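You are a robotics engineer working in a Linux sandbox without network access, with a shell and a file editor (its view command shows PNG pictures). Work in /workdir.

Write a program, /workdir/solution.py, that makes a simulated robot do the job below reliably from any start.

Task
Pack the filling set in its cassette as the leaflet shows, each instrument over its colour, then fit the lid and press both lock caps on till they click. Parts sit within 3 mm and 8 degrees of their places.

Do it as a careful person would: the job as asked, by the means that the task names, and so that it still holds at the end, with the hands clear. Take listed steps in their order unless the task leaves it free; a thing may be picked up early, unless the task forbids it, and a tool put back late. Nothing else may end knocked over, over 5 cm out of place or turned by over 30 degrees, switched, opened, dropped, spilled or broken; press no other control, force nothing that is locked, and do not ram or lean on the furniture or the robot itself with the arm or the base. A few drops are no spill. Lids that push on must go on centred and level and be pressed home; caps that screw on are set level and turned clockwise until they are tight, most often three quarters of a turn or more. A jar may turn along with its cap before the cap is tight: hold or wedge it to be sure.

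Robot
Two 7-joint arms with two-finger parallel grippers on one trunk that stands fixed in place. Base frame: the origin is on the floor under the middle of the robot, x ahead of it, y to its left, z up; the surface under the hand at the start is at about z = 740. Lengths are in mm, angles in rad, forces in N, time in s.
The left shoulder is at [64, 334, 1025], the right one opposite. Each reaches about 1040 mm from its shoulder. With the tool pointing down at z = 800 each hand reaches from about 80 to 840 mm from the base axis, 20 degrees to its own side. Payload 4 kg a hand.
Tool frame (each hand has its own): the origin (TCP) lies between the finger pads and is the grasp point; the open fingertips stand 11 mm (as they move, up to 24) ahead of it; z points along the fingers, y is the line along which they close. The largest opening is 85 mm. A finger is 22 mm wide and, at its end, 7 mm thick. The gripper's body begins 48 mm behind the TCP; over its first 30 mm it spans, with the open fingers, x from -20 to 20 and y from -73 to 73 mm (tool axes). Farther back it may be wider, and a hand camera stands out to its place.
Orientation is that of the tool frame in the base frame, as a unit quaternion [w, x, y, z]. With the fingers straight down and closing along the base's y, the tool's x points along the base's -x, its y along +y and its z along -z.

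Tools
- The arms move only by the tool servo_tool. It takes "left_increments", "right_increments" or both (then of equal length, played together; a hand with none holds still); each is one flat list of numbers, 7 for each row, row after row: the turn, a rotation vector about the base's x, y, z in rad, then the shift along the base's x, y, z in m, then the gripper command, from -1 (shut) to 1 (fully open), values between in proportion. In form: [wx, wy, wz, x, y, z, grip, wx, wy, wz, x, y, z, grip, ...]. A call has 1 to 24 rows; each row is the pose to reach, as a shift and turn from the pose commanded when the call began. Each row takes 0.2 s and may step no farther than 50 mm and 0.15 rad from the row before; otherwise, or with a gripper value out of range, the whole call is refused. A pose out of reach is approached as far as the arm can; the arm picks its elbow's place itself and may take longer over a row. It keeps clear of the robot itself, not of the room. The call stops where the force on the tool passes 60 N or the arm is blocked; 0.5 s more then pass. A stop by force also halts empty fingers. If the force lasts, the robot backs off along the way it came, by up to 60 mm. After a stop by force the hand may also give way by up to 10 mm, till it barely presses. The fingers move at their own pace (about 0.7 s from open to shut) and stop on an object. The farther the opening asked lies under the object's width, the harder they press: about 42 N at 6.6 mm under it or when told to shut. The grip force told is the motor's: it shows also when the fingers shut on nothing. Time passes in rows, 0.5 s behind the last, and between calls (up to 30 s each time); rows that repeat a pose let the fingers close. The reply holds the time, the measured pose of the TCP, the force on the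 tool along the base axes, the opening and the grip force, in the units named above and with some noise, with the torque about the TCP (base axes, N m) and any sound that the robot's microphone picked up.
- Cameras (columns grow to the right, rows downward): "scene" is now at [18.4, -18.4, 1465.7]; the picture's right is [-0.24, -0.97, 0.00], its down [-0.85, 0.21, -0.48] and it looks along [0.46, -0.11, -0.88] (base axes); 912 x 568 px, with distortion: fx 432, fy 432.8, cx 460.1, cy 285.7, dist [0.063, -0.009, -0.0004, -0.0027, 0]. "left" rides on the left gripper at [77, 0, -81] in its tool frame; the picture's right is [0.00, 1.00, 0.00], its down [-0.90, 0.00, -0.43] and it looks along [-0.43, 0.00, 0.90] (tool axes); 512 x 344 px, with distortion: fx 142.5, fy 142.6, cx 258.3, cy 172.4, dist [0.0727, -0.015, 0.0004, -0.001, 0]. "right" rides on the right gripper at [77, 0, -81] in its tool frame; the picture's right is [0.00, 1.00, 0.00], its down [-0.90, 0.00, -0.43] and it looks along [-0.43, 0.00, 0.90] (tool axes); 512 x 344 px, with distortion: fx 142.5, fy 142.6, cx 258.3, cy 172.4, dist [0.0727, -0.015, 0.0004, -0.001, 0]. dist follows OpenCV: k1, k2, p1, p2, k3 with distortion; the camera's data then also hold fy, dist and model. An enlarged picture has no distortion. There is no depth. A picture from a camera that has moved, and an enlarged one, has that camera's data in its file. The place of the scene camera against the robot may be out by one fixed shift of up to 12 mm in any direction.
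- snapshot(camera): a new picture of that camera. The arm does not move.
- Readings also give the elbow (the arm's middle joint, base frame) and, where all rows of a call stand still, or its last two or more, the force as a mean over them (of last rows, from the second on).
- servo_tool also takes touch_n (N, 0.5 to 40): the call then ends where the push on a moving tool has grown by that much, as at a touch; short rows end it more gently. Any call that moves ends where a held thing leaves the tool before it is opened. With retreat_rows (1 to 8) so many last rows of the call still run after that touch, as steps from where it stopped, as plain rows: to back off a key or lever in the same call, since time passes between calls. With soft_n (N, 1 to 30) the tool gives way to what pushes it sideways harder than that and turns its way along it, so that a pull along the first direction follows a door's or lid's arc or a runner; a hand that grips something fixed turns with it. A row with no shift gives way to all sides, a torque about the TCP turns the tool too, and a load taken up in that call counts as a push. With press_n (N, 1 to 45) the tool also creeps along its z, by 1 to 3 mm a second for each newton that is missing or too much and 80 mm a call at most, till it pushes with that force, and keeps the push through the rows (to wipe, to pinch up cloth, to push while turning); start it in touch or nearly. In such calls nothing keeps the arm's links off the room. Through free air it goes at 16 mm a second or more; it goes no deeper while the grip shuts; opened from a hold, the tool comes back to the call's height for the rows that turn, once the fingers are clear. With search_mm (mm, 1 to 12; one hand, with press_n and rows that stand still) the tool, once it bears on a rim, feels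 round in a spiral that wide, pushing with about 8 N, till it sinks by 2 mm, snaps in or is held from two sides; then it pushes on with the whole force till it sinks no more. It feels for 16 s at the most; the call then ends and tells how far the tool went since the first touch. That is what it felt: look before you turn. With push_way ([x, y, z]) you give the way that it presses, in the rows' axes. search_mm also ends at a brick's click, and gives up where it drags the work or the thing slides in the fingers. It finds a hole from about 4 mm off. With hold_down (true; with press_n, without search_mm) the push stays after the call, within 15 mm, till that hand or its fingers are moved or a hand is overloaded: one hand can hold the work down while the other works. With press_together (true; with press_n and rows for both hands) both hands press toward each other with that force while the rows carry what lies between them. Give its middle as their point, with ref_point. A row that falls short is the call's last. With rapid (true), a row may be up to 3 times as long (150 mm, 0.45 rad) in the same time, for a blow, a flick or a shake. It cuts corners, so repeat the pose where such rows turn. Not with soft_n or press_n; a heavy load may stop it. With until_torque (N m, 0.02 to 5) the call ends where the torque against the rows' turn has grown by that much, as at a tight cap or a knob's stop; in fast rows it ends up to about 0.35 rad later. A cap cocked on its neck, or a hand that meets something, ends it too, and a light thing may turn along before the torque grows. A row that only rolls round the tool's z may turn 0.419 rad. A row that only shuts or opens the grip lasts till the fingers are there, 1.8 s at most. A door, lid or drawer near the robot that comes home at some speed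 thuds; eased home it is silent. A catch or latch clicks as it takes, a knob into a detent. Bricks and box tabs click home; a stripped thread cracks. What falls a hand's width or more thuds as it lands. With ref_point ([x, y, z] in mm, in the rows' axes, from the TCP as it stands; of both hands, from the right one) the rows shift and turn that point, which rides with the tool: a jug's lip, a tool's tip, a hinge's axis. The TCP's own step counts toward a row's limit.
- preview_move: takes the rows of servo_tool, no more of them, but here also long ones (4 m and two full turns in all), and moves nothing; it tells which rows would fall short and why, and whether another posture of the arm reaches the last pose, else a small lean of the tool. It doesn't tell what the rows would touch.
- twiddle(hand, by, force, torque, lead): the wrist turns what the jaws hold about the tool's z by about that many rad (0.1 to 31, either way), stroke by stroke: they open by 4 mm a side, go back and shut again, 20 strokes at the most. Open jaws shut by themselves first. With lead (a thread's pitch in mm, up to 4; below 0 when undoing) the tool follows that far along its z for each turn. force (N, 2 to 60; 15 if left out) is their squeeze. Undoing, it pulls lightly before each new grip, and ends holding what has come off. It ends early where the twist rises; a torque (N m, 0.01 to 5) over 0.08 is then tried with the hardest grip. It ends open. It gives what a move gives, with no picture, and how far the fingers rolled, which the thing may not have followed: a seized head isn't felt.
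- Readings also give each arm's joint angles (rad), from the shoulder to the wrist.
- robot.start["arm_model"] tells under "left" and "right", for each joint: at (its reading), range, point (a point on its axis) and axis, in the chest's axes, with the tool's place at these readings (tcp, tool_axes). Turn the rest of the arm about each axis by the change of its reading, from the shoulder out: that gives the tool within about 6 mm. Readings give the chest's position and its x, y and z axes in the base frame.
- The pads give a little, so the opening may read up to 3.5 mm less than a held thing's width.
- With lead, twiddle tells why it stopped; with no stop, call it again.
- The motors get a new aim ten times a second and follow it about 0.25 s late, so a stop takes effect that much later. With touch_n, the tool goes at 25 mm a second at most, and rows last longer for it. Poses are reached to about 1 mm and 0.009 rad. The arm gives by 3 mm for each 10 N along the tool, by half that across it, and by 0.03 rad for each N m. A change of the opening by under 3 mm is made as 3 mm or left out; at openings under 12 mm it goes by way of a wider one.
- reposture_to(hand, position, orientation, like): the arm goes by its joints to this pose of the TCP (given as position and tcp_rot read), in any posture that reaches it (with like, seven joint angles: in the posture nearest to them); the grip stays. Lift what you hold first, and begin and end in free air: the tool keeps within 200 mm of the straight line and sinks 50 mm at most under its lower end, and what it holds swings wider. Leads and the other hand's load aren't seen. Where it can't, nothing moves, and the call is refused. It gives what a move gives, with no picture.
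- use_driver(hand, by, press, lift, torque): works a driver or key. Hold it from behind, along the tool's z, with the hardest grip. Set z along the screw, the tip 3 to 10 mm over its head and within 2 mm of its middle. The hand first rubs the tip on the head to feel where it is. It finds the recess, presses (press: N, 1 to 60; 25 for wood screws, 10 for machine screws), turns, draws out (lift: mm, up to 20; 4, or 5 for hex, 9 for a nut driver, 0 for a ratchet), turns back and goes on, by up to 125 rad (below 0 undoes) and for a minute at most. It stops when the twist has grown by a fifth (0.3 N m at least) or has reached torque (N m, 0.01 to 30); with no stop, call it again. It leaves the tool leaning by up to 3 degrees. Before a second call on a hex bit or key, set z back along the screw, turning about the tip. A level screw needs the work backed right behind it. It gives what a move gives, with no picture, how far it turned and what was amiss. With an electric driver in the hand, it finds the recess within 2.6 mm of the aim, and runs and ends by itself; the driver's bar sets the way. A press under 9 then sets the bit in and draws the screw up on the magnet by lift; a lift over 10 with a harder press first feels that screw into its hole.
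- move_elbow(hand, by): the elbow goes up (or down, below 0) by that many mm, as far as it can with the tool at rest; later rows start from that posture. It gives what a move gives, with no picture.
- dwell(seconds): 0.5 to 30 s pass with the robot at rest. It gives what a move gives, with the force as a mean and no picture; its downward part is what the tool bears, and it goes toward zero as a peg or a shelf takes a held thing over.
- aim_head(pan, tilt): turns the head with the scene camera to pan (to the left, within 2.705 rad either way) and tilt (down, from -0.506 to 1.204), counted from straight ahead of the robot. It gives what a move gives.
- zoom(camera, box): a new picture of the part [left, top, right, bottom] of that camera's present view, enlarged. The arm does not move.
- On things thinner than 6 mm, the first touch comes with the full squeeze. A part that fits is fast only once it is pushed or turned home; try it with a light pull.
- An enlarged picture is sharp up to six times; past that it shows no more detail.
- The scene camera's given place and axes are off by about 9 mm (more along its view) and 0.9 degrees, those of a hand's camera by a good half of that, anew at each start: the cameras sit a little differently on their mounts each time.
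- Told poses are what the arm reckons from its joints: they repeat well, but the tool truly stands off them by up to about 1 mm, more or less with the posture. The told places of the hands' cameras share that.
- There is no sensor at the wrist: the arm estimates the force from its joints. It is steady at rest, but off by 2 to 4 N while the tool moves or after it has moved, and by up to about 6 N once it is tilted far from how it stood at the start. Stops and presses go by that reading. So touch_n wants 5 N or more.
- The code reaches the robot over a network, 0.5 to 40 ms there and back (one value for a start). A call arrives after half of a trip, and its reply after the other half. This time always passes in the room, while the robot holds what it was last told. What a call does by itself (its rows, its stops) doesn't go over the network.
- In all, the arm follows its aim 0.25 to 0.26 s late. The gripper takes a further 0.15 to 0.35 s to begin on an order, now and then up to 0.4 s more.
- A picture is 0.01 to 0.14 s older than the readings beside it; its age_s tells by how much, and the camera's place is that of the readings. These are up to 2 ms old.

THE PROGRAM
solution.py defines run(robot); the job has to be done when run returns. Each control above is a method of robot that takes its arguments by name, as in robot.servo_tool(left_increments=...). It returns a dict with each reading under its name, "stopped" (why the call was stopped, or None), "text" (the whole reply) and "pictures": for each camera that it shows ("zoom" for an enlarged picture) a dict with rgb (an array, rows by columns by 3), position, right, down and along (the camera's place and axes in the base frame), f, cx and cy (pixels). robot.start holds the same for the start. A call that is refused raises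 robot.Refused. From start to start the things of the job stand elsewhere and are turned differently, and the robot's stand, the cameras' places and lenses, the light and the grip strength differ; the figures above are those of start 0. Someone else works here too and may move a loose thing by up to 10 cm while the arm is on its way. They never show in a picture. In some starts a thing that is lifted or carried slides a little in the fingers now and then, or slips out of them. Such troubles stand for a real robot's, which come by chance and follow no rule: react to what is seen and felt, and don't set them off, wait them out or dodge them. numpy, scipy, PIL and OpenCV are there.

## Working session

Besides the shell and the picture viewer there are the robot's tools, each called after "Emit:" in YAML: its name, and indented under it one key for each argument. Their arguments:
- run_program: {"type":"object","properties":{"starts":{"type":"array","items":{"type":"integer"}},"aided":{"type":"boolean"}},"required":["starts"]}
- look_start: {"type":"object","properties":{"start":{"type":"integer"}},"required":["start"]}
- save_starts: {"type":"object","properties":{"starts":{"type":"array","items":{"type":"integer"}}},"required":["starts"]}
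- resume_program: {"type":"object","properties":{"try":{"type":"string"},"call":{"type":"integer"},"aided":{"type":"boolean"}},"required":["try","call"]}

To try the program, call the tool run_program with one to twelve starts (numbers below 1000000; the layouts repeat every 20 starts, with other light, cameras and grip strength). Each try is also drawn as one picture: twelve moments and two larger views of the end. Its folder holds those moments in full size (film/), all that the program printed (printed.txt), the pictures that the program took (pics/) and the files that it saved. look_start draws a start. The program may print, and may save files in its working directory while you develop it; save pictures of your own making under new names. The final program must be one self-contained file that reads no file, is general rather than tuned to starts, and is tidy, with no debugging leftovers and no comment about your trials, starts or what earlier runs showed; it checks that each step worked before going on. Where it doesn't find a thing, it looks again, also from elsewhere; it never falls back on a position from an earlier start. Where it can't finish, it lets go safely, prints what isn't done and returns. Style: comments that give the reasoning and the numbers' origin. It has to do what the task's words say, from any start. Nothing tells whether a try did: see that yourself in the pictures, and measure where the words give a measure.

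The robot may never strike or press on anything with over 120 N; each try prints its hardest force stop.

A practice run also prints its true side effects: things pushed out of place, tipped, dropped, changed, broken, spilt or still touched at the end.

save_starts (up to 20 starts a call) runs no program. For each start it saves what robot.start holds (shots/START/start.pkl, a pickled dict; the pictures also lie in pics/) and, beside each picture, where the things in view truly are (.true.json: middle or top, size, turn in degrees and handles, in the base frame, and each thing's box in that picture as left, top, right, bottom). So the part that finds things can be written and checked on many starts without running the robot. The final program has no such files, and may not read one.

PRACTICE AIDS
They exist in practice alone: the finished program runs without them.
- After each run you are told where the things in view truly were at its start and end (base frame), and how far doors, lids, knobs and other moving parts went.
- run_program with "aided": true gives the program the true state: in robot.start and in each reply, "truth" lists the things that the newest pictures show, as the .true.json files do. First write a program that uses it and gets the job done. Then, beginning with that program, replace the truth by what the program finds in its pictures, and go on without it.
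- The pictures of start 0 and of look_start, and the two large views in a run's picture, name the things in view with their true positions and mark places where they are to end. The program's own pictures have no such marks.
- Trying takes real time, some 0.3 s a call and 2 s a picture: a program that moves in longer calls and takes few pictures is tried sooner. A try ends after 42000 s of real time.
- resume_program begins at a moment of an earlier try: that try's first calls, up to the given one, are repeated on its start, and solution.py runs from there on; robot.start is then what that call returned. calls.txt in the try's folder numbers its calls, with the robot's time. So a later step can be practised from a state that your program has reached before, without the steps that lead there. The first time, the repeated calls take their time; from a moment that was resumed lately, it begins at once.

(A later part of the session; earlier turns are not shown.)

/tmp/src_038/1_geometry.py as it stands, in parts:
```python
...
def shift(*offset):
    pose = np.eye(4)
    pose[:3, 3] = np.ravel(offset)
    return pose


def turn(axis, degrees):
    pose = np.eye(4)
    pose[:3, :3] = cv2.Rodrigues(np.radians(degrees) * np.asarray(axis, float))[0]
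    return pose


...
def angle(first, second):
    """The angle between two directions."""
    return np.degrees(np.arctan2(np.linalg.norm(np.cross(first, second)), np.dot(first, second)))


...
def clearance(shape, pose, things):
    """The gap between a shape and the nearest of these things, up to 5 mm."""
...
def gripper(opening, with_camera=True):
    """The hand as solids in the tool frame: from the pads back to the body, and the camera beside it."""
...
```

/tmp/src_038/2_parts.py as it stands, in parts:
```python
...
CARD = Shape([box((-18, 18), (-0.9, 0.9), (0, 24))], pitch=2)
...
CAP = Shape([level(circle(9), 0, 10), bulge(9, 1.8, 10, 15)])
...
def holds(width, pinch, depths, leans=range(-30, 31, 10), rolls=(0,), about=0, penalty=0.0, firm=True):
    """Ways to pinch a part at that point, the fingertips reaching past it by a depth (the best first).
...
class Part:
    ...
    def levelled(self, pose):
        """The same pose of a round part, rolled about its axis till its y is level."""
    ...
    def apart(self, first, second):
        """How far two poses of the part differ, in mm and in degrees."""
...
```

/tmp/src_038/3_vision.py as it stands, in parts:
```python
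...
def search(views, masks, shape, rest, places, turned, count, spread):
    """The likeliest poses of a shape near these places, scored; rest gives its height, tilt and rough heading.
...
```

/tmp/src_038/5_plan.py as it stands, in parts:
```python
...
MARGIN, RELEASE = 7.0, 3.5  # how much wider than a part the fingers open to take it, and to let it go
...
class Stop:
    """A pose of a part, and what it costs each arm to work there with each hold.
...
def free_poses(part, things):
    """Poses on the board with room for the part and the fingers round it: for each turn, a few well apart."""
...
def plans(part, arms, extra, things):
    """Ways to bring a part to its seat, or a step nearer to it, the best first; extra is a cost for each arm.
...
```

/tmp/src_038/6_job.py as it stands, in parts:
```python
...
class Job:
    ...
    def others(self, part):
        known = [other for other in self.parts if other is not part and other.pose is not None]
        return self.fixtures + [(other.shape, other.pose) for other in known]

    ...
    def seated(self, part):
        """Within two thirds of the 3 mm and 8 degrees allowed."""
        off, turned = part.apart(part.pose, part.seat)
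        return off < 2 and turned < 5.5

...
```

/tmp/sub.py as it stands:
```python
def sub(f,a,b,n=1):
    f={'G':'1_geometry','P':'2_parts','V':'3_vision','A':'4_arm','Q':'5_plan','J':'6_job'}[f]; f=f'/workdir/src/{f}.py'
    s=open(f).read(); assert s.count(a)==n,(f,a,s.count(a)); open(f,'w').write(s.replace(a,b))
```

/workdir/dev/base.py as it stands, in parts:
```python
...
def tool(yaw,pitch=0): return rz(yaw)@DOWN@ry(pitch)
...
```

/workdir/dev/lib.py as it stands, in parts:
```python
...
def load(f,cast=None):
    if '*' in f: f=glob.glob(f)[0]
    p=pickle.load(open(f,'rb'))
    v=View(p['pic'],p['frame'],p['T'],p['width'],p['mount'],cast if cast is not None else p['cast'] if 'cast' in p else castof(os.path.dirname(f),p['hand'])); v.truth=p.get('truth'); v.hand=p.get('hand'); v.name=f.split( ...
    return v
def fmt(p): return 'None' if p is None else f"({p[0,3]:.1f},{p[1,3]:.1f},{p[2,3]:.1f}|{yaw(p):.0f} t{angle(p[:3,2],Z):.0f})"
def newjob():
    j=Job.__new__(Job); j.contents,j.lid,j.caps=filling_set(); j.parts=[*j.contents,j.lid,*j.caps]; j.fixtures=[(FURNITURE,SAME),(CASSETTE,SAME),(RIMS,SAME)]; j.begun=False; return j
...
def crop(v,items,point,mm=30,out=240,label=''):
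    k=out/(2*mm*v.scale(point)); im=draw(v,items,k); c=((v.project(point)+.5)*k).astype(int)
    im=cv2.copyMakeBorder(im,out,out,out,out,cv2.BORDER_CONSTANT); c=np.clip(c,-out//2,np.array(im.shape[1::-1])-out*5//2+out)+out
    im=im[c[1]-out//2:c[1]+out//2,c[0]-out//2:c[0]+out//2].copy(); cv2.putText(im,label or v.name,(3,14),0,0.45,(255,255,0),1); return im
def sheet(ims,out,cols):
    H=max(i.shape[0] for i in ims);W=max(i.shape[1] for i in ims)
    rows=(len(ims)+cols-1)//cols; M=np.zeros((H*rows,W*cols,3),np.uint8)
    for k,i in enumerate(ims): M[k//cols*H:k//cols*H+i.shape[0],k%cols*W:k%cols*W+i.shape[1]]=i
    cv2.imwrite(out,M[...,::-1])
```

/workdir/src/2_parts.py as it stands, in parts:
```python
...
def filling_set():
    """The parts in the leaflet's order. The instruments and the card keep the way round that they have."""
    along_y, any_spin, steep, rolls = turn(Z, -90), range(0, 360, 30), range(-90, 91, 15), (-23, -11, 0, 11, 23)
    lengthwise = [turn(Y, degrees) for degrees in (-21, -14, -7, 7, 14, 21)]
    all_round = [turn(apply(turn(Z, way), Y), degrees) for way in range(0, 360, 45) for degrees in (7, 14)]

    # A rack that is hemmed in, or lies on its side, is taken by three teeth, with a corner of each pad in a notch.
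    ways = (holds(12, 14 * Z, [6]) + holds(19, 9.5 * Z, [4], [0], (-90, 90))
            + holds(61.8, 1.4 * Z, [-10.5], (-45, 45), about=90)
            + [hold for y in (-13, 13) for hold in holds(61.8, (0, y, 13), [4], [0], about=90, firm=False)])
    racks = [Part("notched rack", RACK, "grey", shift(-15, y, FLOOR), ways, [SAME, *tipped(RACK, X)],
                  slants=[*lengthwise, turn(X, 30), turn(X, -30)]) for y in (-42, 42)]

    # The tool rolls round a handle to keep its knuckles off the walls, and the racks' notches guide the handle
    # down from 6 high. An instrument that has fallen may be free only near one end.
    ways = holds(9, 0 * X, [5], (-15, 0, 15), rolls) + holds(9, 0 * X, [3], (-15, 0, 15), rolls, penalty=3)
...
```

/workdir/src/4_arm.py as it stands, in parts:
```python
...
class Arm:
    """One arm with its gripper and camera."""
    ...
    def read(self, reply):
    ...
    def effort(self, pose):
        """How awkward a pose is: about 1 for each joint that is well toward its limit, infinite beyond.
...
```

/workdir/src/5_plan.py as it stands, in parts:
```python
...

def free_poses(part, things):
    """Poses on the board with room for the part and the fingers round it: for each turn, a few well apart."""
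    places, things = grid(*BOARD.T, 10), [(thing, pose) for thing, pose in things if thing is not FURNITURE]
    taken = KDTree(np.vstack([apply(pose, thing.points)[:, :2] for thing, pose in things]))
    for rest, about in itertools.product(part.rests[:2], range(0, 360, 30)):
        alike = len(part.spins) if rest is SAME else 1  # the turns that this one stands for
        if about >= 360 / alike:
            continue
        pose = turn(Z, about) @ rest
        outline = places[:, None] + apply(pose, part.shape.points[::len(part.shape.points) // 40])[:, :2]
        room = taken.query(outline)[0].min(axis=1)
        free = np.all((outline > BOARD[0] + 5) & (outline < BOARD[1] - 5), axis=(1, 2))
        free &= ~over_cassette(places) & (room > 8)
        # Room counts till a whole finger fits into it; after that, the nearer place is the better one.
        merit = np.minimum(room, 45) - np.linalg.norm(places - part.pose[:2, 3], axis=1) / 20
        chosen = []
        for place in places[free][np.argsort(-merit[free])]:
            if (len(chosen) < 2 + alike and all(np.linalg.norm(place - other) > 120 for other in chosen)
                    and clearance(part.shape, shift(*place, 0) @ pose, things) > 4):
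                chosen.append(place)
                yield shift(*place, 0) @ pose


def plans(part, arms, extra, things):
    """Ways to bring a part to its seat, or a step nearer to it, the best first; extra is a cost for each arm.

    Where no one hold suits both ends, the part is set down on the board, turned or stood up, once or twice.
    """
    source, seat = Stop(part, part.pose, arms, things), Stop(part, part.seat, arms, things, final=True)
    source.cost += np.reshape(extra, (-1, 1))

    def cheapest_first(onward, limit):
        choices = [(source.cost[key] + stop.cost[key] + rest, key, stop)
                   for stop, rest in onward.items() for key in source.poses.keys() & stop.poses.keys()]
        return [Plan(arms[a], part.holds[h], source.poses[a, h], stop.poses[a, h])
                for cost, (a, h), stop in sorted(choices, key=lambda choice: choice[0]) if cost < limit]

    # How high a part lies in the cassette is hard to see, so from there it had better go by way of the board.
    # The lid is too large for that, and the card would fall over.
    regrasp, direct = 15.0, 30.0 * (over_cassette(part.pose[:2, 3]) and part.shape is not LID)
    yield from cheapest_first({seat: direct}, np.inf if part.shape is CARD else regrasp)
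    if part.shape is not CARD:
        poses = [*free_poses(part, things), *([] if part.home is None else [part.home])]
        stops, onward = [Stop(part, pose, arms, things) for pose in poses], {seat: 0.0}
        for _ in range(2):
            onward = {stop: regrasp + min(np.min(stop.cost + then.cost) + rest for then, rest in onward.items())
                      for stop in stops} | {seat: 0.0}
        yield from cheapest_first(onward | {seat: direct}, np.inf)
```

```bash
cd /workdir && tail -40 runs/039_start313/log.txt | cut -c1-200; echo; tail -12 runs/039_start302/log.txt | cut -c1-200; ls runs/039_start302 | tail -20
```

```text
[4101 4570.6]    feel -0.27 off [0.29 0.2 ] lag 1.73 F [1.0, 0.5, 3.8] w 16.5
[4103 4573.2]    grip 21.5 22.0 0.1
[4109 4579.6] inspect [-117.01   14.25    0.  ] () right
[4109 4579.6]    spot #262 lock cap ['0.67(-116.1,14.6,0.0|-150.0 t0)', '0.40(-191.7,-69.4,9.0|-170.5 t90)']
[4109 4579.6] FIND lock cap (-116.1,14.6,0.0|0.0 t0) [([-115, 15, 7], 98.0, 180), ([-177, 233, 7], -50.0, 0)]
[4110 4579.6] plan lock cap right (-116.1,14.6,0.0|150.0 t0) (0.0,-111.0,35.0|-90.0 t0) w 18 lean 15 15
[4114 4591.7]    follow #263 0.66 (-116.1,14.6,0.0|150.0 t0) -> (-117.2,14.7,0.0|151.4 t0)
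[4114 4591.7]      true [([-115, 15, 7], 98.0, 180), ([-177, 233, 7], -50.0, 0)]
[4116 4594.1]    follow #264 0.62 (-117.2,14.7,0.0|150.0 t0) -> (-117.1,14.8,0.0|147.0 t0)
[4116 4594.1]      true [([-115, 15, 7], 98.0, 180), ([-177, 233, 7], -50.0, 0)]
[4118 4597.5]    grip 0 17.5 33.8
[4125 4608.0]      inhand 0.59 [-0.1, 1.1, -0.0, -0.0, 0.0, -0.0] slid 0.65 [-1.8, 1.2, 2.6, -0.5, 5.0, -0.1]
[4125 4608.0]    follow #265 0.86 (0.0,0.0,30.0|-90.0 t0) -> (-0.1,-0.3,30.0|-89.9 t0)
[4126 4609.4]      held (-1.0,-110.5,60.0|-90.3 t0) [  -1.  -110.5   65. ] 17.5 [([2, -110, 67], -143.0, 180), ([-177, 233, 7], -50.0, 0)]
[4132 4614.4]    feel 6.86 off [0.33 0.56] lag 2.86 F [-1.3, 0.5, 7.7] w 17.5
[4139 4620.4]    feel 7.16 off [ 0.53 -0.04] lag 3.16 F [-1.1, 2.1, 8.3] w 17.5
[4146 4626.3]    feel 7.06 off [ 0.23 -0.34] lag 3.06 F [-3.2, 1.1, 6.0] w 17.5
[4153 4632.5]    feel 6.96 off [ 0.52 -0.24] lag 2.96 F [-3.5, 0.3, 8.8] w 17.5
[4160 4638.4]    feel 7.16 off [0.33 0.66] lag 3.16 F [-0.4, -0.6, 6.0] w 17.5
[4167 4644.4]    feel 6.86 off [0.63 0.26] lag 2.86 F [-0.1, 1.0, 5.9] w 17.5
[4174 4650.3]    feel 6.86 off [0.73 0.16] lag 2.86 F [-1.2, 2.4, 7.9] w 17.5
[4181 4656.3]    feel 6.96 off [ 0.53 -0.24] lag 2.96 F [-0.4, -0.1, 6.8] w 17.5
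[4188 4662.2]    feel 7.16 off [ 0.13 -0.24] lag 3.16 F [0.9, 0.5, 7.0] w 17.5
[4195 4668.2]    feel 7.16 off [0.03 0.26] lag 3.16 F [-2.1, 0.4, 6.3] w 17.5
[4202 4674.1]    feel 7.06 off [0.53 0.37] lag 3.06 F [-0.4, 0.2, 6.2] w 17.5
[4209 4680.1]    feel 7.16 off [0.42 0.16] lag 3.16 F [-3.1, 1.3, 5.7] w 17.5
[4216 4686.0]    feel 6.86 off [ 0.43 -0.34] lag 2.86 F [-1.1, -0.5, 7.8] w 17.5
[4223 4692.0]    feel 7.06 off [0.13 0.26] lag 3.06 F [-0.4, 2.0, 8.7] w 17.5
[4230 4698.0]    feel 6.96 off [ 0.53 -0.03] lag 2.96 F [-2.4, -1.0, 6.8] w 17.5
[4237 4703.9]    feel 7.06 off [0.73 0.15] lag 3.06 F [-2.7, -0.2, 5.9] w 17.5
[4244 4709.9]    feel 6.96 off [0.33 0.57] lag 2.96 F [-1.7, 0.5, 7.4] w 17.5
[4250 4715.1]    feel 7.26 off [ 0.92 -0.14] lag 1.26 F [-2.2, -0.1, 2.6] w 17.5
[4257 4721.1]    feel 7.06 off [0.62 0.06] lag 3.06 F [-0.2, -0.2, 7.2] w 17.5
[4264 4727.0]    feel 7.06 off [ 0.63 -0.14] lag 3.06 F [-2.3, 0.4, 8.5] w 17.5
[4271 4733.0]    feel 6.96 off [0.44 0.46] lag 2.96 F [-1.4, 0.9, 8.0] w 17.5
[4272 4734.1] LOWER FAILED lock cap 17.5
[4287 4752.5]    feel 0.26 off [0.08 0.28] lag 2.26 F [0.7, 0.4, 2.8] w 17.5
[4289 4755.1]    grip 21.5 21.5 0.1
[4291 4757.6] UNFINISHED the lock cap won't go into its place [([2, -110, 67], -143.0, 180), ([-177, 233, 7], -50.0, 0)]
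[4295 4764.5] end 8498s

[  89  157.0]    follow #19 0.79 (-135.7,54.9,0.0|90.0 t0) -> (-135.7,54.2,0.0|90.0 t0)
[  89  157.0]      true [([-136, 55, 9], 0.0, 0), ([-186, 55, 9], 0.0, 0)]
[  91  160.4]    grip 0 11.6 21.1
[  95  163.6] DROP
[  95  163.6]    MOVE FAILED [-0.2  -0.15 -0.37] [ 0.11  0.11 -0.1 ] [1.019, 0.726, 0.609, 1.623, -0.49, 0.949, -0.241]
[  95  163.6] LOWER FAILED notched rack 0.0
[  96  168.1]    grip 15.5 16.0 0.1
[ 103  175.7] inspect [-15.25 -42.09   0.  ] () right
[ 103  175.7]    spot #21 notched rack ['0.73(-15.3,5.8,8.5|0.3 t90)', '0.60(-39.3,5.7,8.5|0.4 t90)']
[ 103  175.7] FIND notched rack (-15.3,5.8,8.5|0.3 t90) [([-15, -4, 9], -122.0, 90), ([-186, 55, 9], 0.0, 0)]
[ 103  175.7] UNFINISHED the notched rack can't be gripped where it lies [([-15, -4, 9], -122.0, 90), ([-186, 55, 9], 0.0, 0)]
[ 106  201.0] end 1332s
011_calibrate.pkl
012_calibrate.pkl
013_calibrate.pkl
014_inspect.pkl
015_inspect.pkl
016_inspect.pkl
017_inspect.pkl
018_sight_notched.pkl
019_sight_notched.pkl
020_inspect.pkl
021_inspect.pkl
calls.txt
film
film.png
log.txt
pics
printed.txt
solution.py
state_103.pkl
state_83.pkl
```

```bash
cd /workdir && cat > dev/t_state.py <<'E'
exec(open('/workdir/dev/lib.py').read())
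def jobfrom(f):
    st=pickle.load(open(f,'rb')); j=newjob(); j.begun=True
    j.arms=[Arm.__new__(Arm) for _ in st['arms']]
    for a,d in zip(j.arms,st['arms']): a.__dict__.update(d)
    j.arm=j.arms[st['arm']]
    for p,(p.pose,p.home,p.packed) in zip(j.parts,st['parts']):
        if p.home is not None: j.fixtures.append((p.stand,p.home))
    return j
if __name__=='__main__':
  for a in sys.argv[1:]:
    f,k=a.split(':'); j=jobfrom(f); p=j.parts[int(k)]; things=j.others(p); print(f,p.name,fmt(p.pose))
    S=Stop(p,p.pose,j.arms,things)
    for (a,h),pose in S.poses.items(): print('  src',a,h,p.holds[h].width,p.holds[h].firm,round(S.cost[a,h],1),'lean',round(angle((pose@p.holds[h].tool)[:3,2],-Z)))
    for k in range(4):
        t0=time.time(); L=list(itertools.islice(plans(p,j.arms,[0,0],things),30))
        if not L: print('  NONE'); break
        pl=L[0]; print('  ',len(L),pl.arm.side,pl.hold.width,fmt(pl.source),'->',fmt(pl.target),f'{time.time()-t0:.0f}s')
        p.pose=p.levelled(pl.target)
        if j.seated(p): break
E
export OMP_NUM_THREADS=1; python dev/t_state.py runs/039_start302/state_103.pkl:0 runs/039_start303/state_156.pkl:1 runs/039_start318/state_156.pkl:1; tail -5 runs/039_start302/calls.txt | cut -c1-200; tail -4 runs/039_start303/log.txt | cut -c1-250;  tail -4 runs/039_start318/log.txt | cut -c1-250
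```

```text
runs/039_start302/state_103.pkl notched rack (-15.3,5.8,8.5|0 t90)
  src 0 14 19 True 2.5 lean 0
  src 1 14 19 True 2.4 lean 0
  src 0 15 19 True 0.5 lean 0
  src 1 15 19 True 0.5 lean 0
  src 0 16 19 True 0.5 lean 0
  src 1 16 19 True 0.5 lean 0
  src 0 17 19 True 2.5 lean 0
  src 1 17 19 True 2.4 lean 0
  NONE
runs/039_start303/state_156.pkl notched rack (-18.6,36.4,18.5|179 t123)
  NONE
runs/039_start318/state_156.pkl notched rack (-109.0,56.9,30.0|-86 t105)
  src 0 16 19 True 5.6 lean 22
  src 1 17 19 True 5.7 lean 22
  src 1 14 19 True 5.7 lean 22
  src 0 15 19 True 5.6 lean 22
  NONE
102 175.7 s servo_tool
103 175.7 s zoom
104 197.2 s servo_tool
105 198.9 s servo_tool
106 201.0 s servo_tool
[ 156  255.2]    spot #33 notched rack ['0.64(-18.6,36.4,18.5|179.3 t123)', '0.53(5.3,36.4,18.9|179.2 t123)']
[ 156  255.2] FIND notched rack (-18.6,36.4,18.5|179.3 t123) [([-15, -42, 12], -90.0, 0), ([-18, 29, 13], 90.0, 127)]
[ 156  255.2] UNFINISHED the notched rack can't be gripped where it lies [([-15, -42, 12], -90.0, 0), ([-18, 29, 13], 90.0, 127)]
[ 159  290.6] end 2151s
[ 156  299.8]    spot #34 notched rack ['0.59(-109.0,56.9,30.0|-86.3 t105)', '0.44(-94.2,74.5,36.5|-86.3 t105)']
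[ 156  299.8] FIND notched rack (-109.0,56.9,30.0|-86.3 t105) [([-15, -42, 12], -90.0, 0), ([-116, 63, 27], -180.0, 107)]
[ 156  299.8] UNFINISHED the notched rack can't be gripped where it lies [([-15, -42, 12], -90.0, 0), ([-116, 63, 27], -180.0, 107)]
[ 159  335.0] end 2592s
```

```bash
cd /workdir && cat > /tmp/t1.py <<'E'
__name__='x'
exec(open('/workdir/dev/t_state.py').read())
for a in sys.argv[1:]:
    f,k=a.split(':'); j=jobfrom(f); p=j.parts[int(k)]; things=j.others(p); print(f,p.name,fmt(p.pose))
    print([(q.name[:4],fmt(q.pose)) for q in j.parts])
    for i,h in enumerate(p.holds): print(i,h.width,h.firm,h.tool[:3,2].round(2),h.tool[:3,1].round(2),end='; ')
    print()
    for pose in free_poses(p,things):
        S=Stop(p,pose,j.arms,things); print(fmt(pose),sorted((h,a) for a,h in S.poses))
E
export OMP_NUM_THREADS=1; python /tmp/t1.py runs/039_start302/state_103.pkl:0
```

```text
runs/039_start302/state_103.pkl notched rack (-15.3,5.8,8.5|0 t90)
[('notc', '(-15.3,5.8,8.5|0 t90)'), ('notc', '(-186.2,54.9,0.0|-90 t0)'), ('red ', '(-112.9,-242.3,13.0|-90 t0)'), ('oran', '(-22.8,-241.8,13.0|-90 t0)'), ('yell', '(67.1,-241.7,13.0|-90 t0)'), ('gree', '(-158.1,-241.9,13.0|-90 t0)'), ('blue', '(22.1,-241.8,13.0|-90 t0)'), ('purp', '(-68.0,-242.1,13.0|-90 t0)'), ('card', '(-183.2,-65.0,0.0|-90 t0)'), ('pot', '(-197.0,-152.2,0.0|-0 t0)'), ('bur ', '(-133.3,-65.2,0.0|-90 t0)'), ('lid', '(-24.8,238.0,0.0|0 t0)'), ('lock', '(-185.8,199.8,0.0|0 t0)'), ('lock', '(-186.1,269.9,0.0|0 t0)')]
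0 12 True [ 0.5   0.   -0.87] [0. 1. 0.]; 1 12 True [ 0.5   0.   -0.87] [-0. -1. -0.]; 2 12 True [ 0.34  0.   -0.94] [0. 1. 0.]; 3 12 True [ 0.34  0.   -0.94] [-0. -1. -0.]; 4 12 True [ 0.17  0.   -0.98] [0. 1. 0.]; 5 12 True [ 0.17  0.   -0.98] [-0. -1. -0.]; 6 12 True [ 0.  0. -1.] [0. 1. 0.]; 7 12 True [-0.  0. -1.] [-0. -1.  0.]; 8 12 True [-0.17  0.   -0.98] [0. 1. 0.]; 9 12 True [-0.17  0.   -0.98] [-0. -1.  0.]; 10 12 True [-0.34  0.   -0.94] [0. 1. 0.]; 11 12 True [-0.34  0.   -0.94] [-0. -1.  0.]; 12 12 True [-0.5   0.   -0.87] [0. 1. 0.]; 13 12 True [-0.5   0.   -0.87] [-0. -1.  0.]; 14 19 True [ 0. -1. -0.] [ 0.  0. -1.]; 15 19 True [-0. -1. -0.] [-0. -0.  1.]; 16 19 True [ 0.  1. -0.] [0. 0. 1.]; 17 19 True [-0.  1. -0.] [-0. -0. -1.]; 18 61.8 True [ 0.    0.71 -0.71] [-1.  0.  0.]; 19 61.8 True [ 0.    0.71 -0.71] [ 1. -0. -0.]; 20 61.8 True [-0.   -0.71 -0.71] [-1.  0.  0.]; 21 61.8 True [-0.   -0.71 -0.71] [ 1. -0.  0.]; 22 61.8 False [ 0.  0. -1.] [-1.  0.  0.]; 23 61.8 False [-0. -0. -1.] [ 1. -0.  0.]; 24 61.8 False [ 0.  0. -1.] [-1.  0.  0.]; 25 61.8 False [-0. -0. -1.] [ 1. -0.  0.]; 
(-8.0,-150.0,0.0|-0 t0) [(0, np.int64(0)), (0, np.int64(1)), (1, np.int64(0)), (2, np.int64(0)), (2, np.int64(1)), (3, np.int64(0)), (4, np.int64(0)), (4, np.int64(1)), (5, np.int64(0)), (5, np.int64(1)), (6, np.int64(0)), (6, np.int64(1)), (7, np.int64(0)), (7, np.int64(1)), (8, np.int64(0)), (8, np.int64(1)), (9, np.int64(0)), (9, np.int64(1)), (10, np.int64(0)), (11, np.int64(0)), (11, np.int64(1)), (12, np.int64(0)), (13, np.int64(0)), (13, np.int64(1)), (22, np.int64(0)), (22, np.int64(1)), (23, np.int64(0)), (23, np.int64(1)), (24, np.int64(0)), (24, np.int64(1)), (25, np.int64(0)), (25, np.int64(1))]
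(-128.0,-120.0,0.0|-0 t0) [(0, np.int64(0)), (0, np.int64(1)), (1, np.int64(0)), (2, np.int64(0)), (2, np.int64(1)), (3, np.int64(0)), (4, np.int64(0)), (4, np.int64(1)), (5, np.int64(0)), (6, np.int64(0)), (6, np.int64(1)), (7, np.int64(0)), (7, np.int64(1)), (8, np.int64(0)), (9, np.int64(0)), (9, np.int64(1)), (10, np.int64(0)), (11, np.int64(0)), (11, np.int64(1)), (12, np.int64(0)), (13, np.int64(0)), (13, np.int64(1)), (22, np.int64(0)), (22, np.int64(1)), (23, np.int64(1)), (24, np.int64(1)), (25, np.int64(0)), (25, np.int64(1))]
(-98.0,120.0,0.0|-0 t0) [(18, np.int64(0)), (21, np.int64(0)), (22, np.int64(0)), (22, np.int64(1)), (23, np.int64(0)), (24, np.int64(0)), (25, np.int64(0)), (25, np.int64(1))]
(-128.0,70.0,0.0|60 t0) [(0, np.int64(0)), (1, np.int64(0)), (2, np.int64(0)), (2, np.int64(1)), (3, np.int64(0)), (4, np.int64(0)), (4, np.int64(1)), (5, np.int64(0)), (5, np.int64(1)), (6, np.int64(0)), (6, np.int64(1)), (7, np.int64(0)), (7, np.int64(1)), (8, np.int64(0)), (8, np.int64(1)), (9, np.int64(0)), (9, np.int64(1)), (10, np.int64(0)), (11, np.int64(0)), (11, np.int64(1)), (12, np.int64(0)), (13, np.int64(0)), (22, np.int64(1)), (23, np.int64(0)), (23, np.int64(1)), (24, np.int64(0)), (24, np.int64(1)), (25, np.int64(1))]
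(-168.0,-160.0,0.0|60 t0) [(23, np.int64(0)), (24, np.int64(0))]
(-148.0,50.0,0.0|90 t0) [(0, np.int64(0)), (0, np.int64(1)), (1, np.int64(1)), (2, np.int64(0)), (2, np.int64(1)), (4, np.int64(0)), (4, np.int64(1)), (5, np.int64(0)), (5, np.int64(1)), (6, np.int64(0)), (6, np.int64(1)), (7, np.int64(0)), (7, np.int64(1)), (8, np.int64(0)), (8, np.int64(1)), (9, np.int64(0)), (9, np.int64(1)), (11, np.int64(0)), (11, np.int64(1)), (12, np.int64(1)), (13, np.int64(0)), (13, np.int64(1)), (22, np.int64(0)), (22, np.int64(1)), (23, np.int64(0)), (23, np.int64(1)), (24, np.int64(0)), (24, np.int64(1)), (25, np.int64(0)), (25, np.int64(1))]
(-198.0,-260.0,0.0|90 t0) [(0, np.int64(1)), (2, np.int64(1)), (11, np.int64(1)), (13, np.int64(1))]
(-158.0,-70.0,0.0|90 t0) [(22, np.int64(0)), (22, np.int64(1)), (23, np.int64(0)), (23, np.int64(1)), (24, np.int64(0)), (24, np.int64(1)), (25, np.int64(0)), (25, np.int64(1))]
(-148.0,110.0,0.0|120 t0) [(0, np.int64(0)), (0, np.int64(1)), (1, np.int64(1)), (2, np.int64(0)), (2, np.int64(1)), (3, np.int64(1)), (4, np.int64(0)), (4, np.int64(1)), (5, np.int64(1)), (6, np.int64(0)), (6, np.int64(1)), (7, np.int64(0)), (7, np.int64(1)), (8, np.int64(1)), (9, np.int64(0)), (9, np.int64(1)), (10, np.int64(1)), (11, np.int64(0)), (11, np.int64(1)), (12, np.int64(1)), (13, np.int64(0)), (13, np.int64(1)), (22, np.int64(0)), (22, np.int64(1)), (23, np.int64(0)), (24, np.int64(0)), (25, np.int64(0)), (25, np.int64(1))]
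(-58.0,-140.0,0.0|150 t0) [(0, np.int64(1)), (1, np.int64(1)), (2, np.int64(1)), (3, np.int64(0)), (3, np.int64(1)), (4, np.int64(0)), (4, np.int64(1)), (5, np.int64(0)), (5, np.int64(1)), (6, np.int64(0)), (6, np.int64(1)), (7, np.int64(0)), (7, np.int64(1)), (8, np.int64(0)), (8, np.int64(1)), (9, np.int64(0)), (9, np.int64(1)), (10, np.int64(0)), (10, np.int64(1)), (11, np.int64(1)), (12, np.int64(1)), (13, np.int64(1)), (22, np.int64(0)), (23, np.int64(0)), (23, np.int64(1)), (24, np.int64(0)), (24, np.int64(1)), (25, np.int64(0))]
(-98.0,-136.0,6.0|-0 t90) [(14, np.int64(0)), (15, np.int64(0)), (15, np.int64(1)), (16, np.int64(0)), (16, np.int64(1)), (17, np.int64(0))]
(22.0,-146.0,6.0|-0 t90) []
(-98.0,134.0,6.0|-0 t90) []
(-152.0,50.0,6.0|90 t90) [(14, np.int64(0)), (15, np.int64(0)), (15, np.int64(1)), (16, np.int64(0)), (16, np.int64(1)), (17, np.int64(0))]
(-212.0,-260.0,6.0|90 t90) []
(-161.5,108.0,6.0|120 t90) [(14, np.int64(0)), (14, np.int64(1)), (15, np.int64(1)), (16, np.int64(1)), (17, np.int64(0)), (17, np.int64(1)), (19, np.int64(0)), (20, np.int64(0))]
(-100.0,-143.5,6.0|150 t90) [(14, np.int64(0)), (14, np.int64(1)), (15, np.int64(1)), (16, np.int64(1)), (17, np.int64(0)), (17, np.int64(1)), (18, np.int64(0)), (19, np.int64(0)), (19, np.int64(1)), (20, np.int64(0)), (20, np.int64(1)), (21, np.int64(0))]
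(-18.0,-164.0,6.0|180 t90) [(14, np.int64(0)), (14, np.int64(1)), (15, np.int64(0)), (16, np.int64(0)), (17, np.int64(0)), (17, np.int64(1)), (18, np.int64(0)), (19, np.int64(0)), (19, np.int64(1)), (20, np.int64(0)), (20, np.int64(1)), (21, np.int64(0))]
(-98.0,116.0,6.0|180 t90) [(19, np.int64(0)), (20, np.int64(0))]
(-138.0,-134.0,6.0|180 t90) [(14, np.int64(0)), (14, np.int64(1)), (15, np.int64(0)), (15, np.int64(1)), (16, np.int64(0)), (16, np.int64(1)), (17, np.int64(0)), (17, np.int64(1))]
(-134.0,50.0,6.0|-90 t90) [(14, np.int64(0)), (14, np.int64(1)), (15, np.int64(0)), (16, np.int64(0)), (17, np.int64(0)), (17, np.int64(1))]
(-184.0,-260.0,6.0|-90 t90) []
(-96.0,-126.5,6.0|-30 t90) [(14, np.int64(1)), (15, np.int64(0)), (15, np.int64(1)), (16, np.int64(0)), (16, np.int64(1)), (17, np.int64(1))]
```

```bash
cd /workdir && cat > /tmp/t2.py <<'E'
__name__='x'
exec(open('/workdir/dev/t_state.py').read())
j=jobfrom('runs/039_start302/state_103.pkl'); p=j.parts[0]; things=j.others(p)
print([a.shoulder for a in j.arms])
for pose in list(free_poses(p,things))[:10]:
    out=[]
    for h in range(18,22):
        hold=p.holds[h]; tool=pose@hold.tool
        out.append(f"{h}: e{[round(float(a.effort(tool)),1) for a in j.arms]} c{[round(float(clearance(gripper(hold.width+m),tool,things)),1) for m in (0,RELEASE)]}")
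    print(fmt(pose),*out)
E
export OMP_NUM_THREADS=1; python /tmp/t2.py
```

```text
[array([-412.97,  315.49,  274.53]), array([-412.39, -346.48,  274.73])]
(-8.0,-150.0,0.0|-0 t0) 18: e[inf, 0.0] c[-4.6, -4.6] 19: e[inf, inf] c[-0.3, 1.4] 20: e[2.5, inf] c[-0.2, 0.3] 21: e[0.1, 0.4] c[-0.2, 0.3]
(-128.0,-120.0,0.0|-0 t0) 18: e[inf, 0.8] c[-4.7, -4.7] 19: e[inf, inf] c[2.6, 3.3] 20: e[inf, inf] c[-3.1, -2.9] 21: e[0.3, 1.0] c[-12.6, -12.6]
(-98.0,120.0,0.0|-0 t0) 18: e[0.8, 0.2] c[-12.6, -12.6] 19: e[inf, inf] c[-2.6, -1.7] 20: e[inf, inf] c[2.6, 3.3] 21: e[0.3, inf] c[2.6, 3.3]
(-128.0,70.0,0.0|60 t0) 18: e[0.2, 0.1] c[-3.4, -3.1] 19: e[inf, 2.3] c[-3.4, -3.1] 20: e[inf, inf] c[2.6, 2.8] 21: e[inf, inf] c[2.6, 2.8]
(-168.0,-160.0,0.0|60 t0) 18: e[inf, 0.0] c[-4.8, -4.8] 19: e[inf, inf] c[-2.6, -3.2] 20: e[inf, inf] c[2.6, 3.3] 21: e[inf, inf] c[2.6, 3.3]
(-148.0,50.0,0.0|90 t0) 18: e[0.1, 0.3] c[-0.5, -0.5] 19: e[inf, inf] c[0.7, 1.1] 20: e[inf, inf] c[-0.6, -0.2] 21: e[inf, inf] c[-0.6, -0.2]
(-198.0,-260.0,0.0|90 t0) 18: e[inf, 0.0] c[-0.1, -0.1] 19: e[inf, inf] c[2.6, 3.3] 20: e[inf, inf] c[2.6, 3.3] 21: e[inf, inf] c[2.6, 3.3]
(-158.0,-70.0,0.0|90 t0) 18: e[0.2, 0.1] c[-12.8, -12.8] 19: e[inf, inf] c[2.6, 3.3] 20: e[inf, inf] c[2.6, 3.3] 21: e[inf, inf] c[2.6, 3.3]
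(-148.0,110.0,0.0|120 t0) 18: e[0.0, inf] c[-2.4, -1.9] 19: e[inf, inf] c[-2.4, -1.9] 20: e[inf, inf] c[-3.1, -2.8] 21: e[inf, inf] c[-3.1, -2.8]
(-58.0,-140.0,0.0|150 t0) 18: e[0.1, 0.4] c[-11.0, -10.5] 19: e[1.7, inf] c[-11.0, -10.5] 20: e[inf, inf] c[2.6, 3.3] 21: e[inf, inf] c[-5.0, -5.0]
```

```bash
cd /workdir && cp -r src /tmp/src_040 && python - <<'E'
exec(open('/tmp/sub.py').read())
sub('Q','''def free_poses(part, things):
    """Poses on the board with room for the part and the fingers round it: for each turn, a few well apart."""''','''def free_poses(part, things, density):
    """Poses on the board with room for the part and the fingers round it: for each turn, a few well apart.

    A density above 1 gives more of them, closer together.
    """''')
sub('Q','''            if (len(chosen) < 2 + alike and all(np.linalg.norm(place - other) > 120 for other in chosen)
                    and clearance(part.shape, shift(*place, 0) @ pose, things) > 4):''','''            apart = all(np.linalg.norm(place - other) > 120 / density for other in chosen)
            if (apart and len(chosen) < (2 + alike) * density ** 2
                    and clearance(part.shape, shift(*place, 0) @ pose, things) > 4):''')
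sub('Q','''    if part.shape is not CARD:
        poses = [*free_poses(part, things), *([] if part.home is None else [part.home])]''','''    for density in (1, 4) if source.poses and part.shape is not CARD else ():  # the second is for a crowded board
        poses = [*free_poses(part, things, density), *([] if part.home is None else [part.home])]''')
E
cat > /tmp/t3.py <<'E'
__name__='x'
exec(open('/workdir/dev/t_state.py').read())
for a in sys.argv[1:]:
    f,k=a.split(':'); j=jobfrom(f); p=j.parts[int(k)]; things=j.others(p); print(f,p.name,fmt(p.pose))
    for k in range(4):
        t0=time.time(); pl=next(plans(p,j.arms,[0,0],things),None)
        if not pl: print('  NONE',f'{time.time()-t0:.0f}s'); break
        print('  ',pl.arm.side,pl.hold.width,pl.hold.firm,fmt(pl.source),'->',fmt(pl.target),f'{time.time()-t0:.0f}s')
        p.pose=p.levelled(pl.target)
        if j.seated(p): break
E
export OMP_NUM_THREADS=1; python /tmp/t3.py runs/039_start302/state_103.pkl:0 runs/039_start303/state_156.pkl:1 runs/039_start318/state_156.pkl:1
cat > /tmp/t2.py <<'E'
__name__='x'
exec(open('/workdir/dev/t_state.py').read())
j=jobfrom('runs/039_start303/state_156.pkl'); p=j.parts[1]; things=j.others(p)
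for h in range(14,26):
    hold=p.holds[h]; tool=p.pose@hold.tool
    print(f"{h}: lean {angle(tool[:3,2],-Z):.0f} e{[round(float(a.effort(tool)),1) for a in j.arms]} c{[round(float(clearance(gripper(hold.width+m),tool,things)),1) for m in (0,RELEASE)]}",[round(float(clearance(gripper(hold.width),tool,[t])),1) for t in things[:4]])
E
python /tmp/t2.py
```

```text
runs/039_start302/state_103.pkl notched rack (-15.3,5.8,8.5|0 t90)
   right 19 True (-15.3,5.8,8.5|0 t90) -> (-100.0,-143.5,6.0|150 t90) 11s
   left 61.8 True (-100.0,-143.5,6.0|150 t90) -> (-98.0,-130.0,0.0|-30 t0) 4s
   right 12 True (-98.0,-130.0,0.0|-30 t0) -> (-15.0,-42.0,2.5|-0 t0) 0s
runs/039_start303/state_156.pkl notched rack (-18.6,36.4,18.5|179 t123)
  NONE 0s
runs/039_start318/state_156.pkl notched rack (-109.0,56.9,30.0|-86 t105)
   right 19 True (-109.0,56.9,30.0|94 t105) -> (-100.0,-143.5,6.0|150 t90) 12s
   left 61.8 True (-100.0,-143.5,6.0|-93 t90) -> (-108.0,120.0,0.0|180 t0) 4s
   left 12 True (-108.0,120.0,0.0|-0 t0) -> (-15.0,42.0,2.5|-0 t0) 0s
14: lean 33 e[3.2, inf] c[-1.1, -1.1] [1.4, -1.1, 5.0, 5.0]
15: lean 33 e[2.0, 0.0] c[-1.1, -1.1] [1.4, -1.1, 5.0, 5.0]
16: lean 147 e[inf, inf] c[-14.9, -14.9] [-14.9, -1.2, -2.9, 5.0]
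17: lean 147 e[inf, inf] c[-14.9, -14.9] [-14.9, -1.2, -2.9, 5.0]
18: lean 168 e[inf, inf] c[-14.1, -13.3] [-14.1, -3.2, -3.1, 5.0]
19: lean 168 e[inf, inf] c[-14.1, -13.3] [-14.1, -3.2, -3.1, 5.0]
20: lean 78 e[inf, 0.0] c[-28.8, -28.8] [-11.7, -28.8, 5.0, 5.0]
21: lean 78 e[inf, inf] c[-28.8, -28.8] [-4.7, -28.8, 5.0, 5.0]
22: lean 123 e[inf, inf] c[-14.8, -14.7] [-14.8, -3.2, -1.8, 5.0]
23: lean 123 e[inf, inf] c[-19.4, -19.4] [-14.8, -19.4, -1.8, 5.0]
24: lean 123 e[inf, inf] c[-14.8, -14.8] [-14.8, -10.8, -8.2, 5.0]
25: lean 123 e[inf, inf] c[-16.0, -16.0] [-14.8, -16.0, -8.2, 5.0]
```

```bash
cd /workdir && python - <<'E'
exec(open('/tmp/sub.py').read())
sub('P','holds(19, 9.5 * Z, [4], [0], (-90, 90))','holds(19, 9.5 * Z, [4, 1], [0], (-90, 90))')
E
export OMP_NUM_THREADS=1; python /tmp/t3.py runs/039_start303/state_156.pkl:1; ls runs/039_start313/*.pkl | tail -8
cat > /tmp/t4.py <<'E'
exec(open('/workdir/dev/lib.py').read())
ims=[]
for n in (261,262,263,264):
    v=load(f'runs/039_start313/{n}_*.pkl'); ims.append(crop(v,[],np.array([-116,14.6,8.]),25,300))
for n in (261,262):
    v=load(f'runs/039_start313/{n}_*.pkl'); ims.append(crop(v,[(CAP,shift(-116.1,14.6,15)@turn(Y,180))],np.array([-116,14.6,8.]),25,300))
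sheet(ims,'/tmp/a.png',3)
E
python /tmp/t4.py
```

```text
runs/039_start303/state_156.pkl notched rack (-18.6,36.4,18.5|179 t123)
   right 19 True (-18.6,36.4,18.5|179 t123) -> (-171.5,38.0,6.0|120 t90) 5s
   left 19 True (-171.5,38.0,6.0|120 t90) -> (-138.0,116.0,6.0|180 t90) 5s
   left 61.8 True (-138.0,116.0,6.0|-63 t90) -> (-158.0,-20.0,0.0|90 t0) 5s
   right 12 True (-158.0,-20.0,0.0|-90 t0) -> (-15.0,42.0,2.5|180 t0) 0s
runs/039_start313/state_774.pkl
runs/039_start313/state_796.pkl
runs/039_start313/state_823.pkl
runs/039_start313/state_859.pkl
runs/039_start313/state_880.pkl
runs/039_start313/state_904.pkl
runs/039_start313/state_924.pkl
runs/039_start313/state_93.pkl
```

View /tmp/a.png

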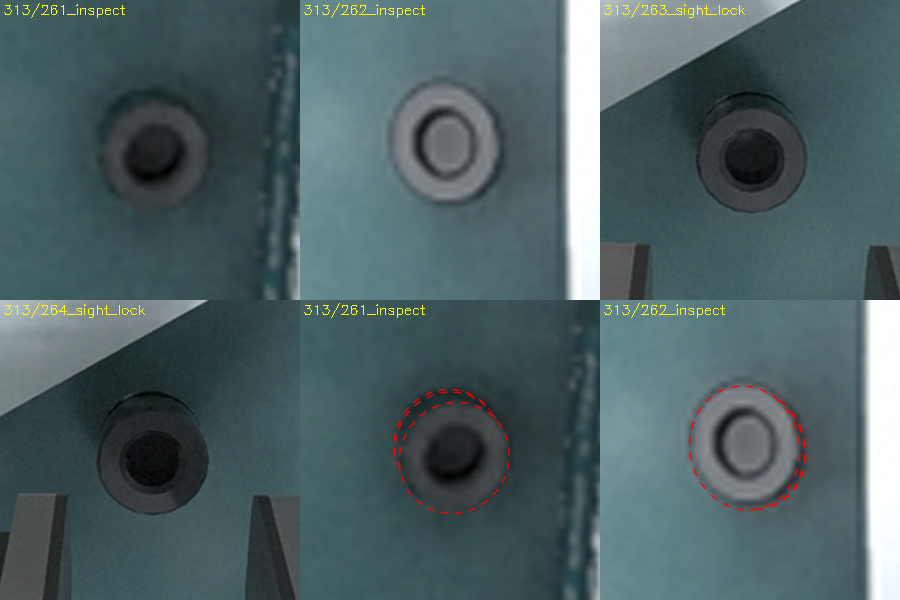

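```bash
cd /workdir && python - <<'E'
import glob,re,collections
C=collections.defaultdict(list)
for f in sorted(glob.glob('runs/0*/log.txt')):
    L=open(f).read().split('\n'); drop=False
    for l in L:
        if 'DROP' in l or 'LOWER FAILED' in l and l.strip().endswith((' 0.0',' 0.1',' 0.2',' 0.3',' 0.5')): drop=True
        m=re.search(r'FIND (.*?) \((.*?)\) (\[.*)',l)
        if m and drop:
            drop=False; name=m[1].split()[-1]
            T=eval(m[3]); xy=[float(x) for x in m[2].split('|')[0].split(',')]
            if T:
                t=min(T,key=lambda t:(t[0][0]-xy[0])**2+(t[0][1]-xy[1])**2); C[name].append(t[2])
for k,v in C.items(): print(k,len(v),sorted(v))
E
```

```text
instrument 66 [0, 0, 0, 0, 0, 0, 0, 0, 0, 0, 16, 18, 18, 19, 24, 45, 45, 45, 45, 45, 45, 45, 45, 45, 54, 59, 63, 66, 74, 75, 75, 89, 90, 90, 90, 90, 90, 90, 90, 90, 90, 90, 90, 91, 91, 91, 129, 134, 135, 135, 135, 135, 135, 135, 135, 160, 164, 165, 166, 166, 170, 175, 175, 180, 180, 180]
card 1 [128]
lid 10 [0, 0, 0, 0, 0, 3, 5, 6, 7, 7]
rack 26 [0, 0, 0, 0, 0, 0, 0, 0, 0, 0, 2, 8, 14, 14, 14, 17, 20, 20, 22, 26, 32, 64, 89, 90, 107, 127]
pot 9 [0, 0, 0, 0, 0, 0, 0, 91, 95]
holder 8 [0, 0, 0, 0, 40, 44, 52, 100]
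cap 13 [0, 0, 0, 0, 0, 0, 0, 0, 0, 0, 0, 90, 180]
```

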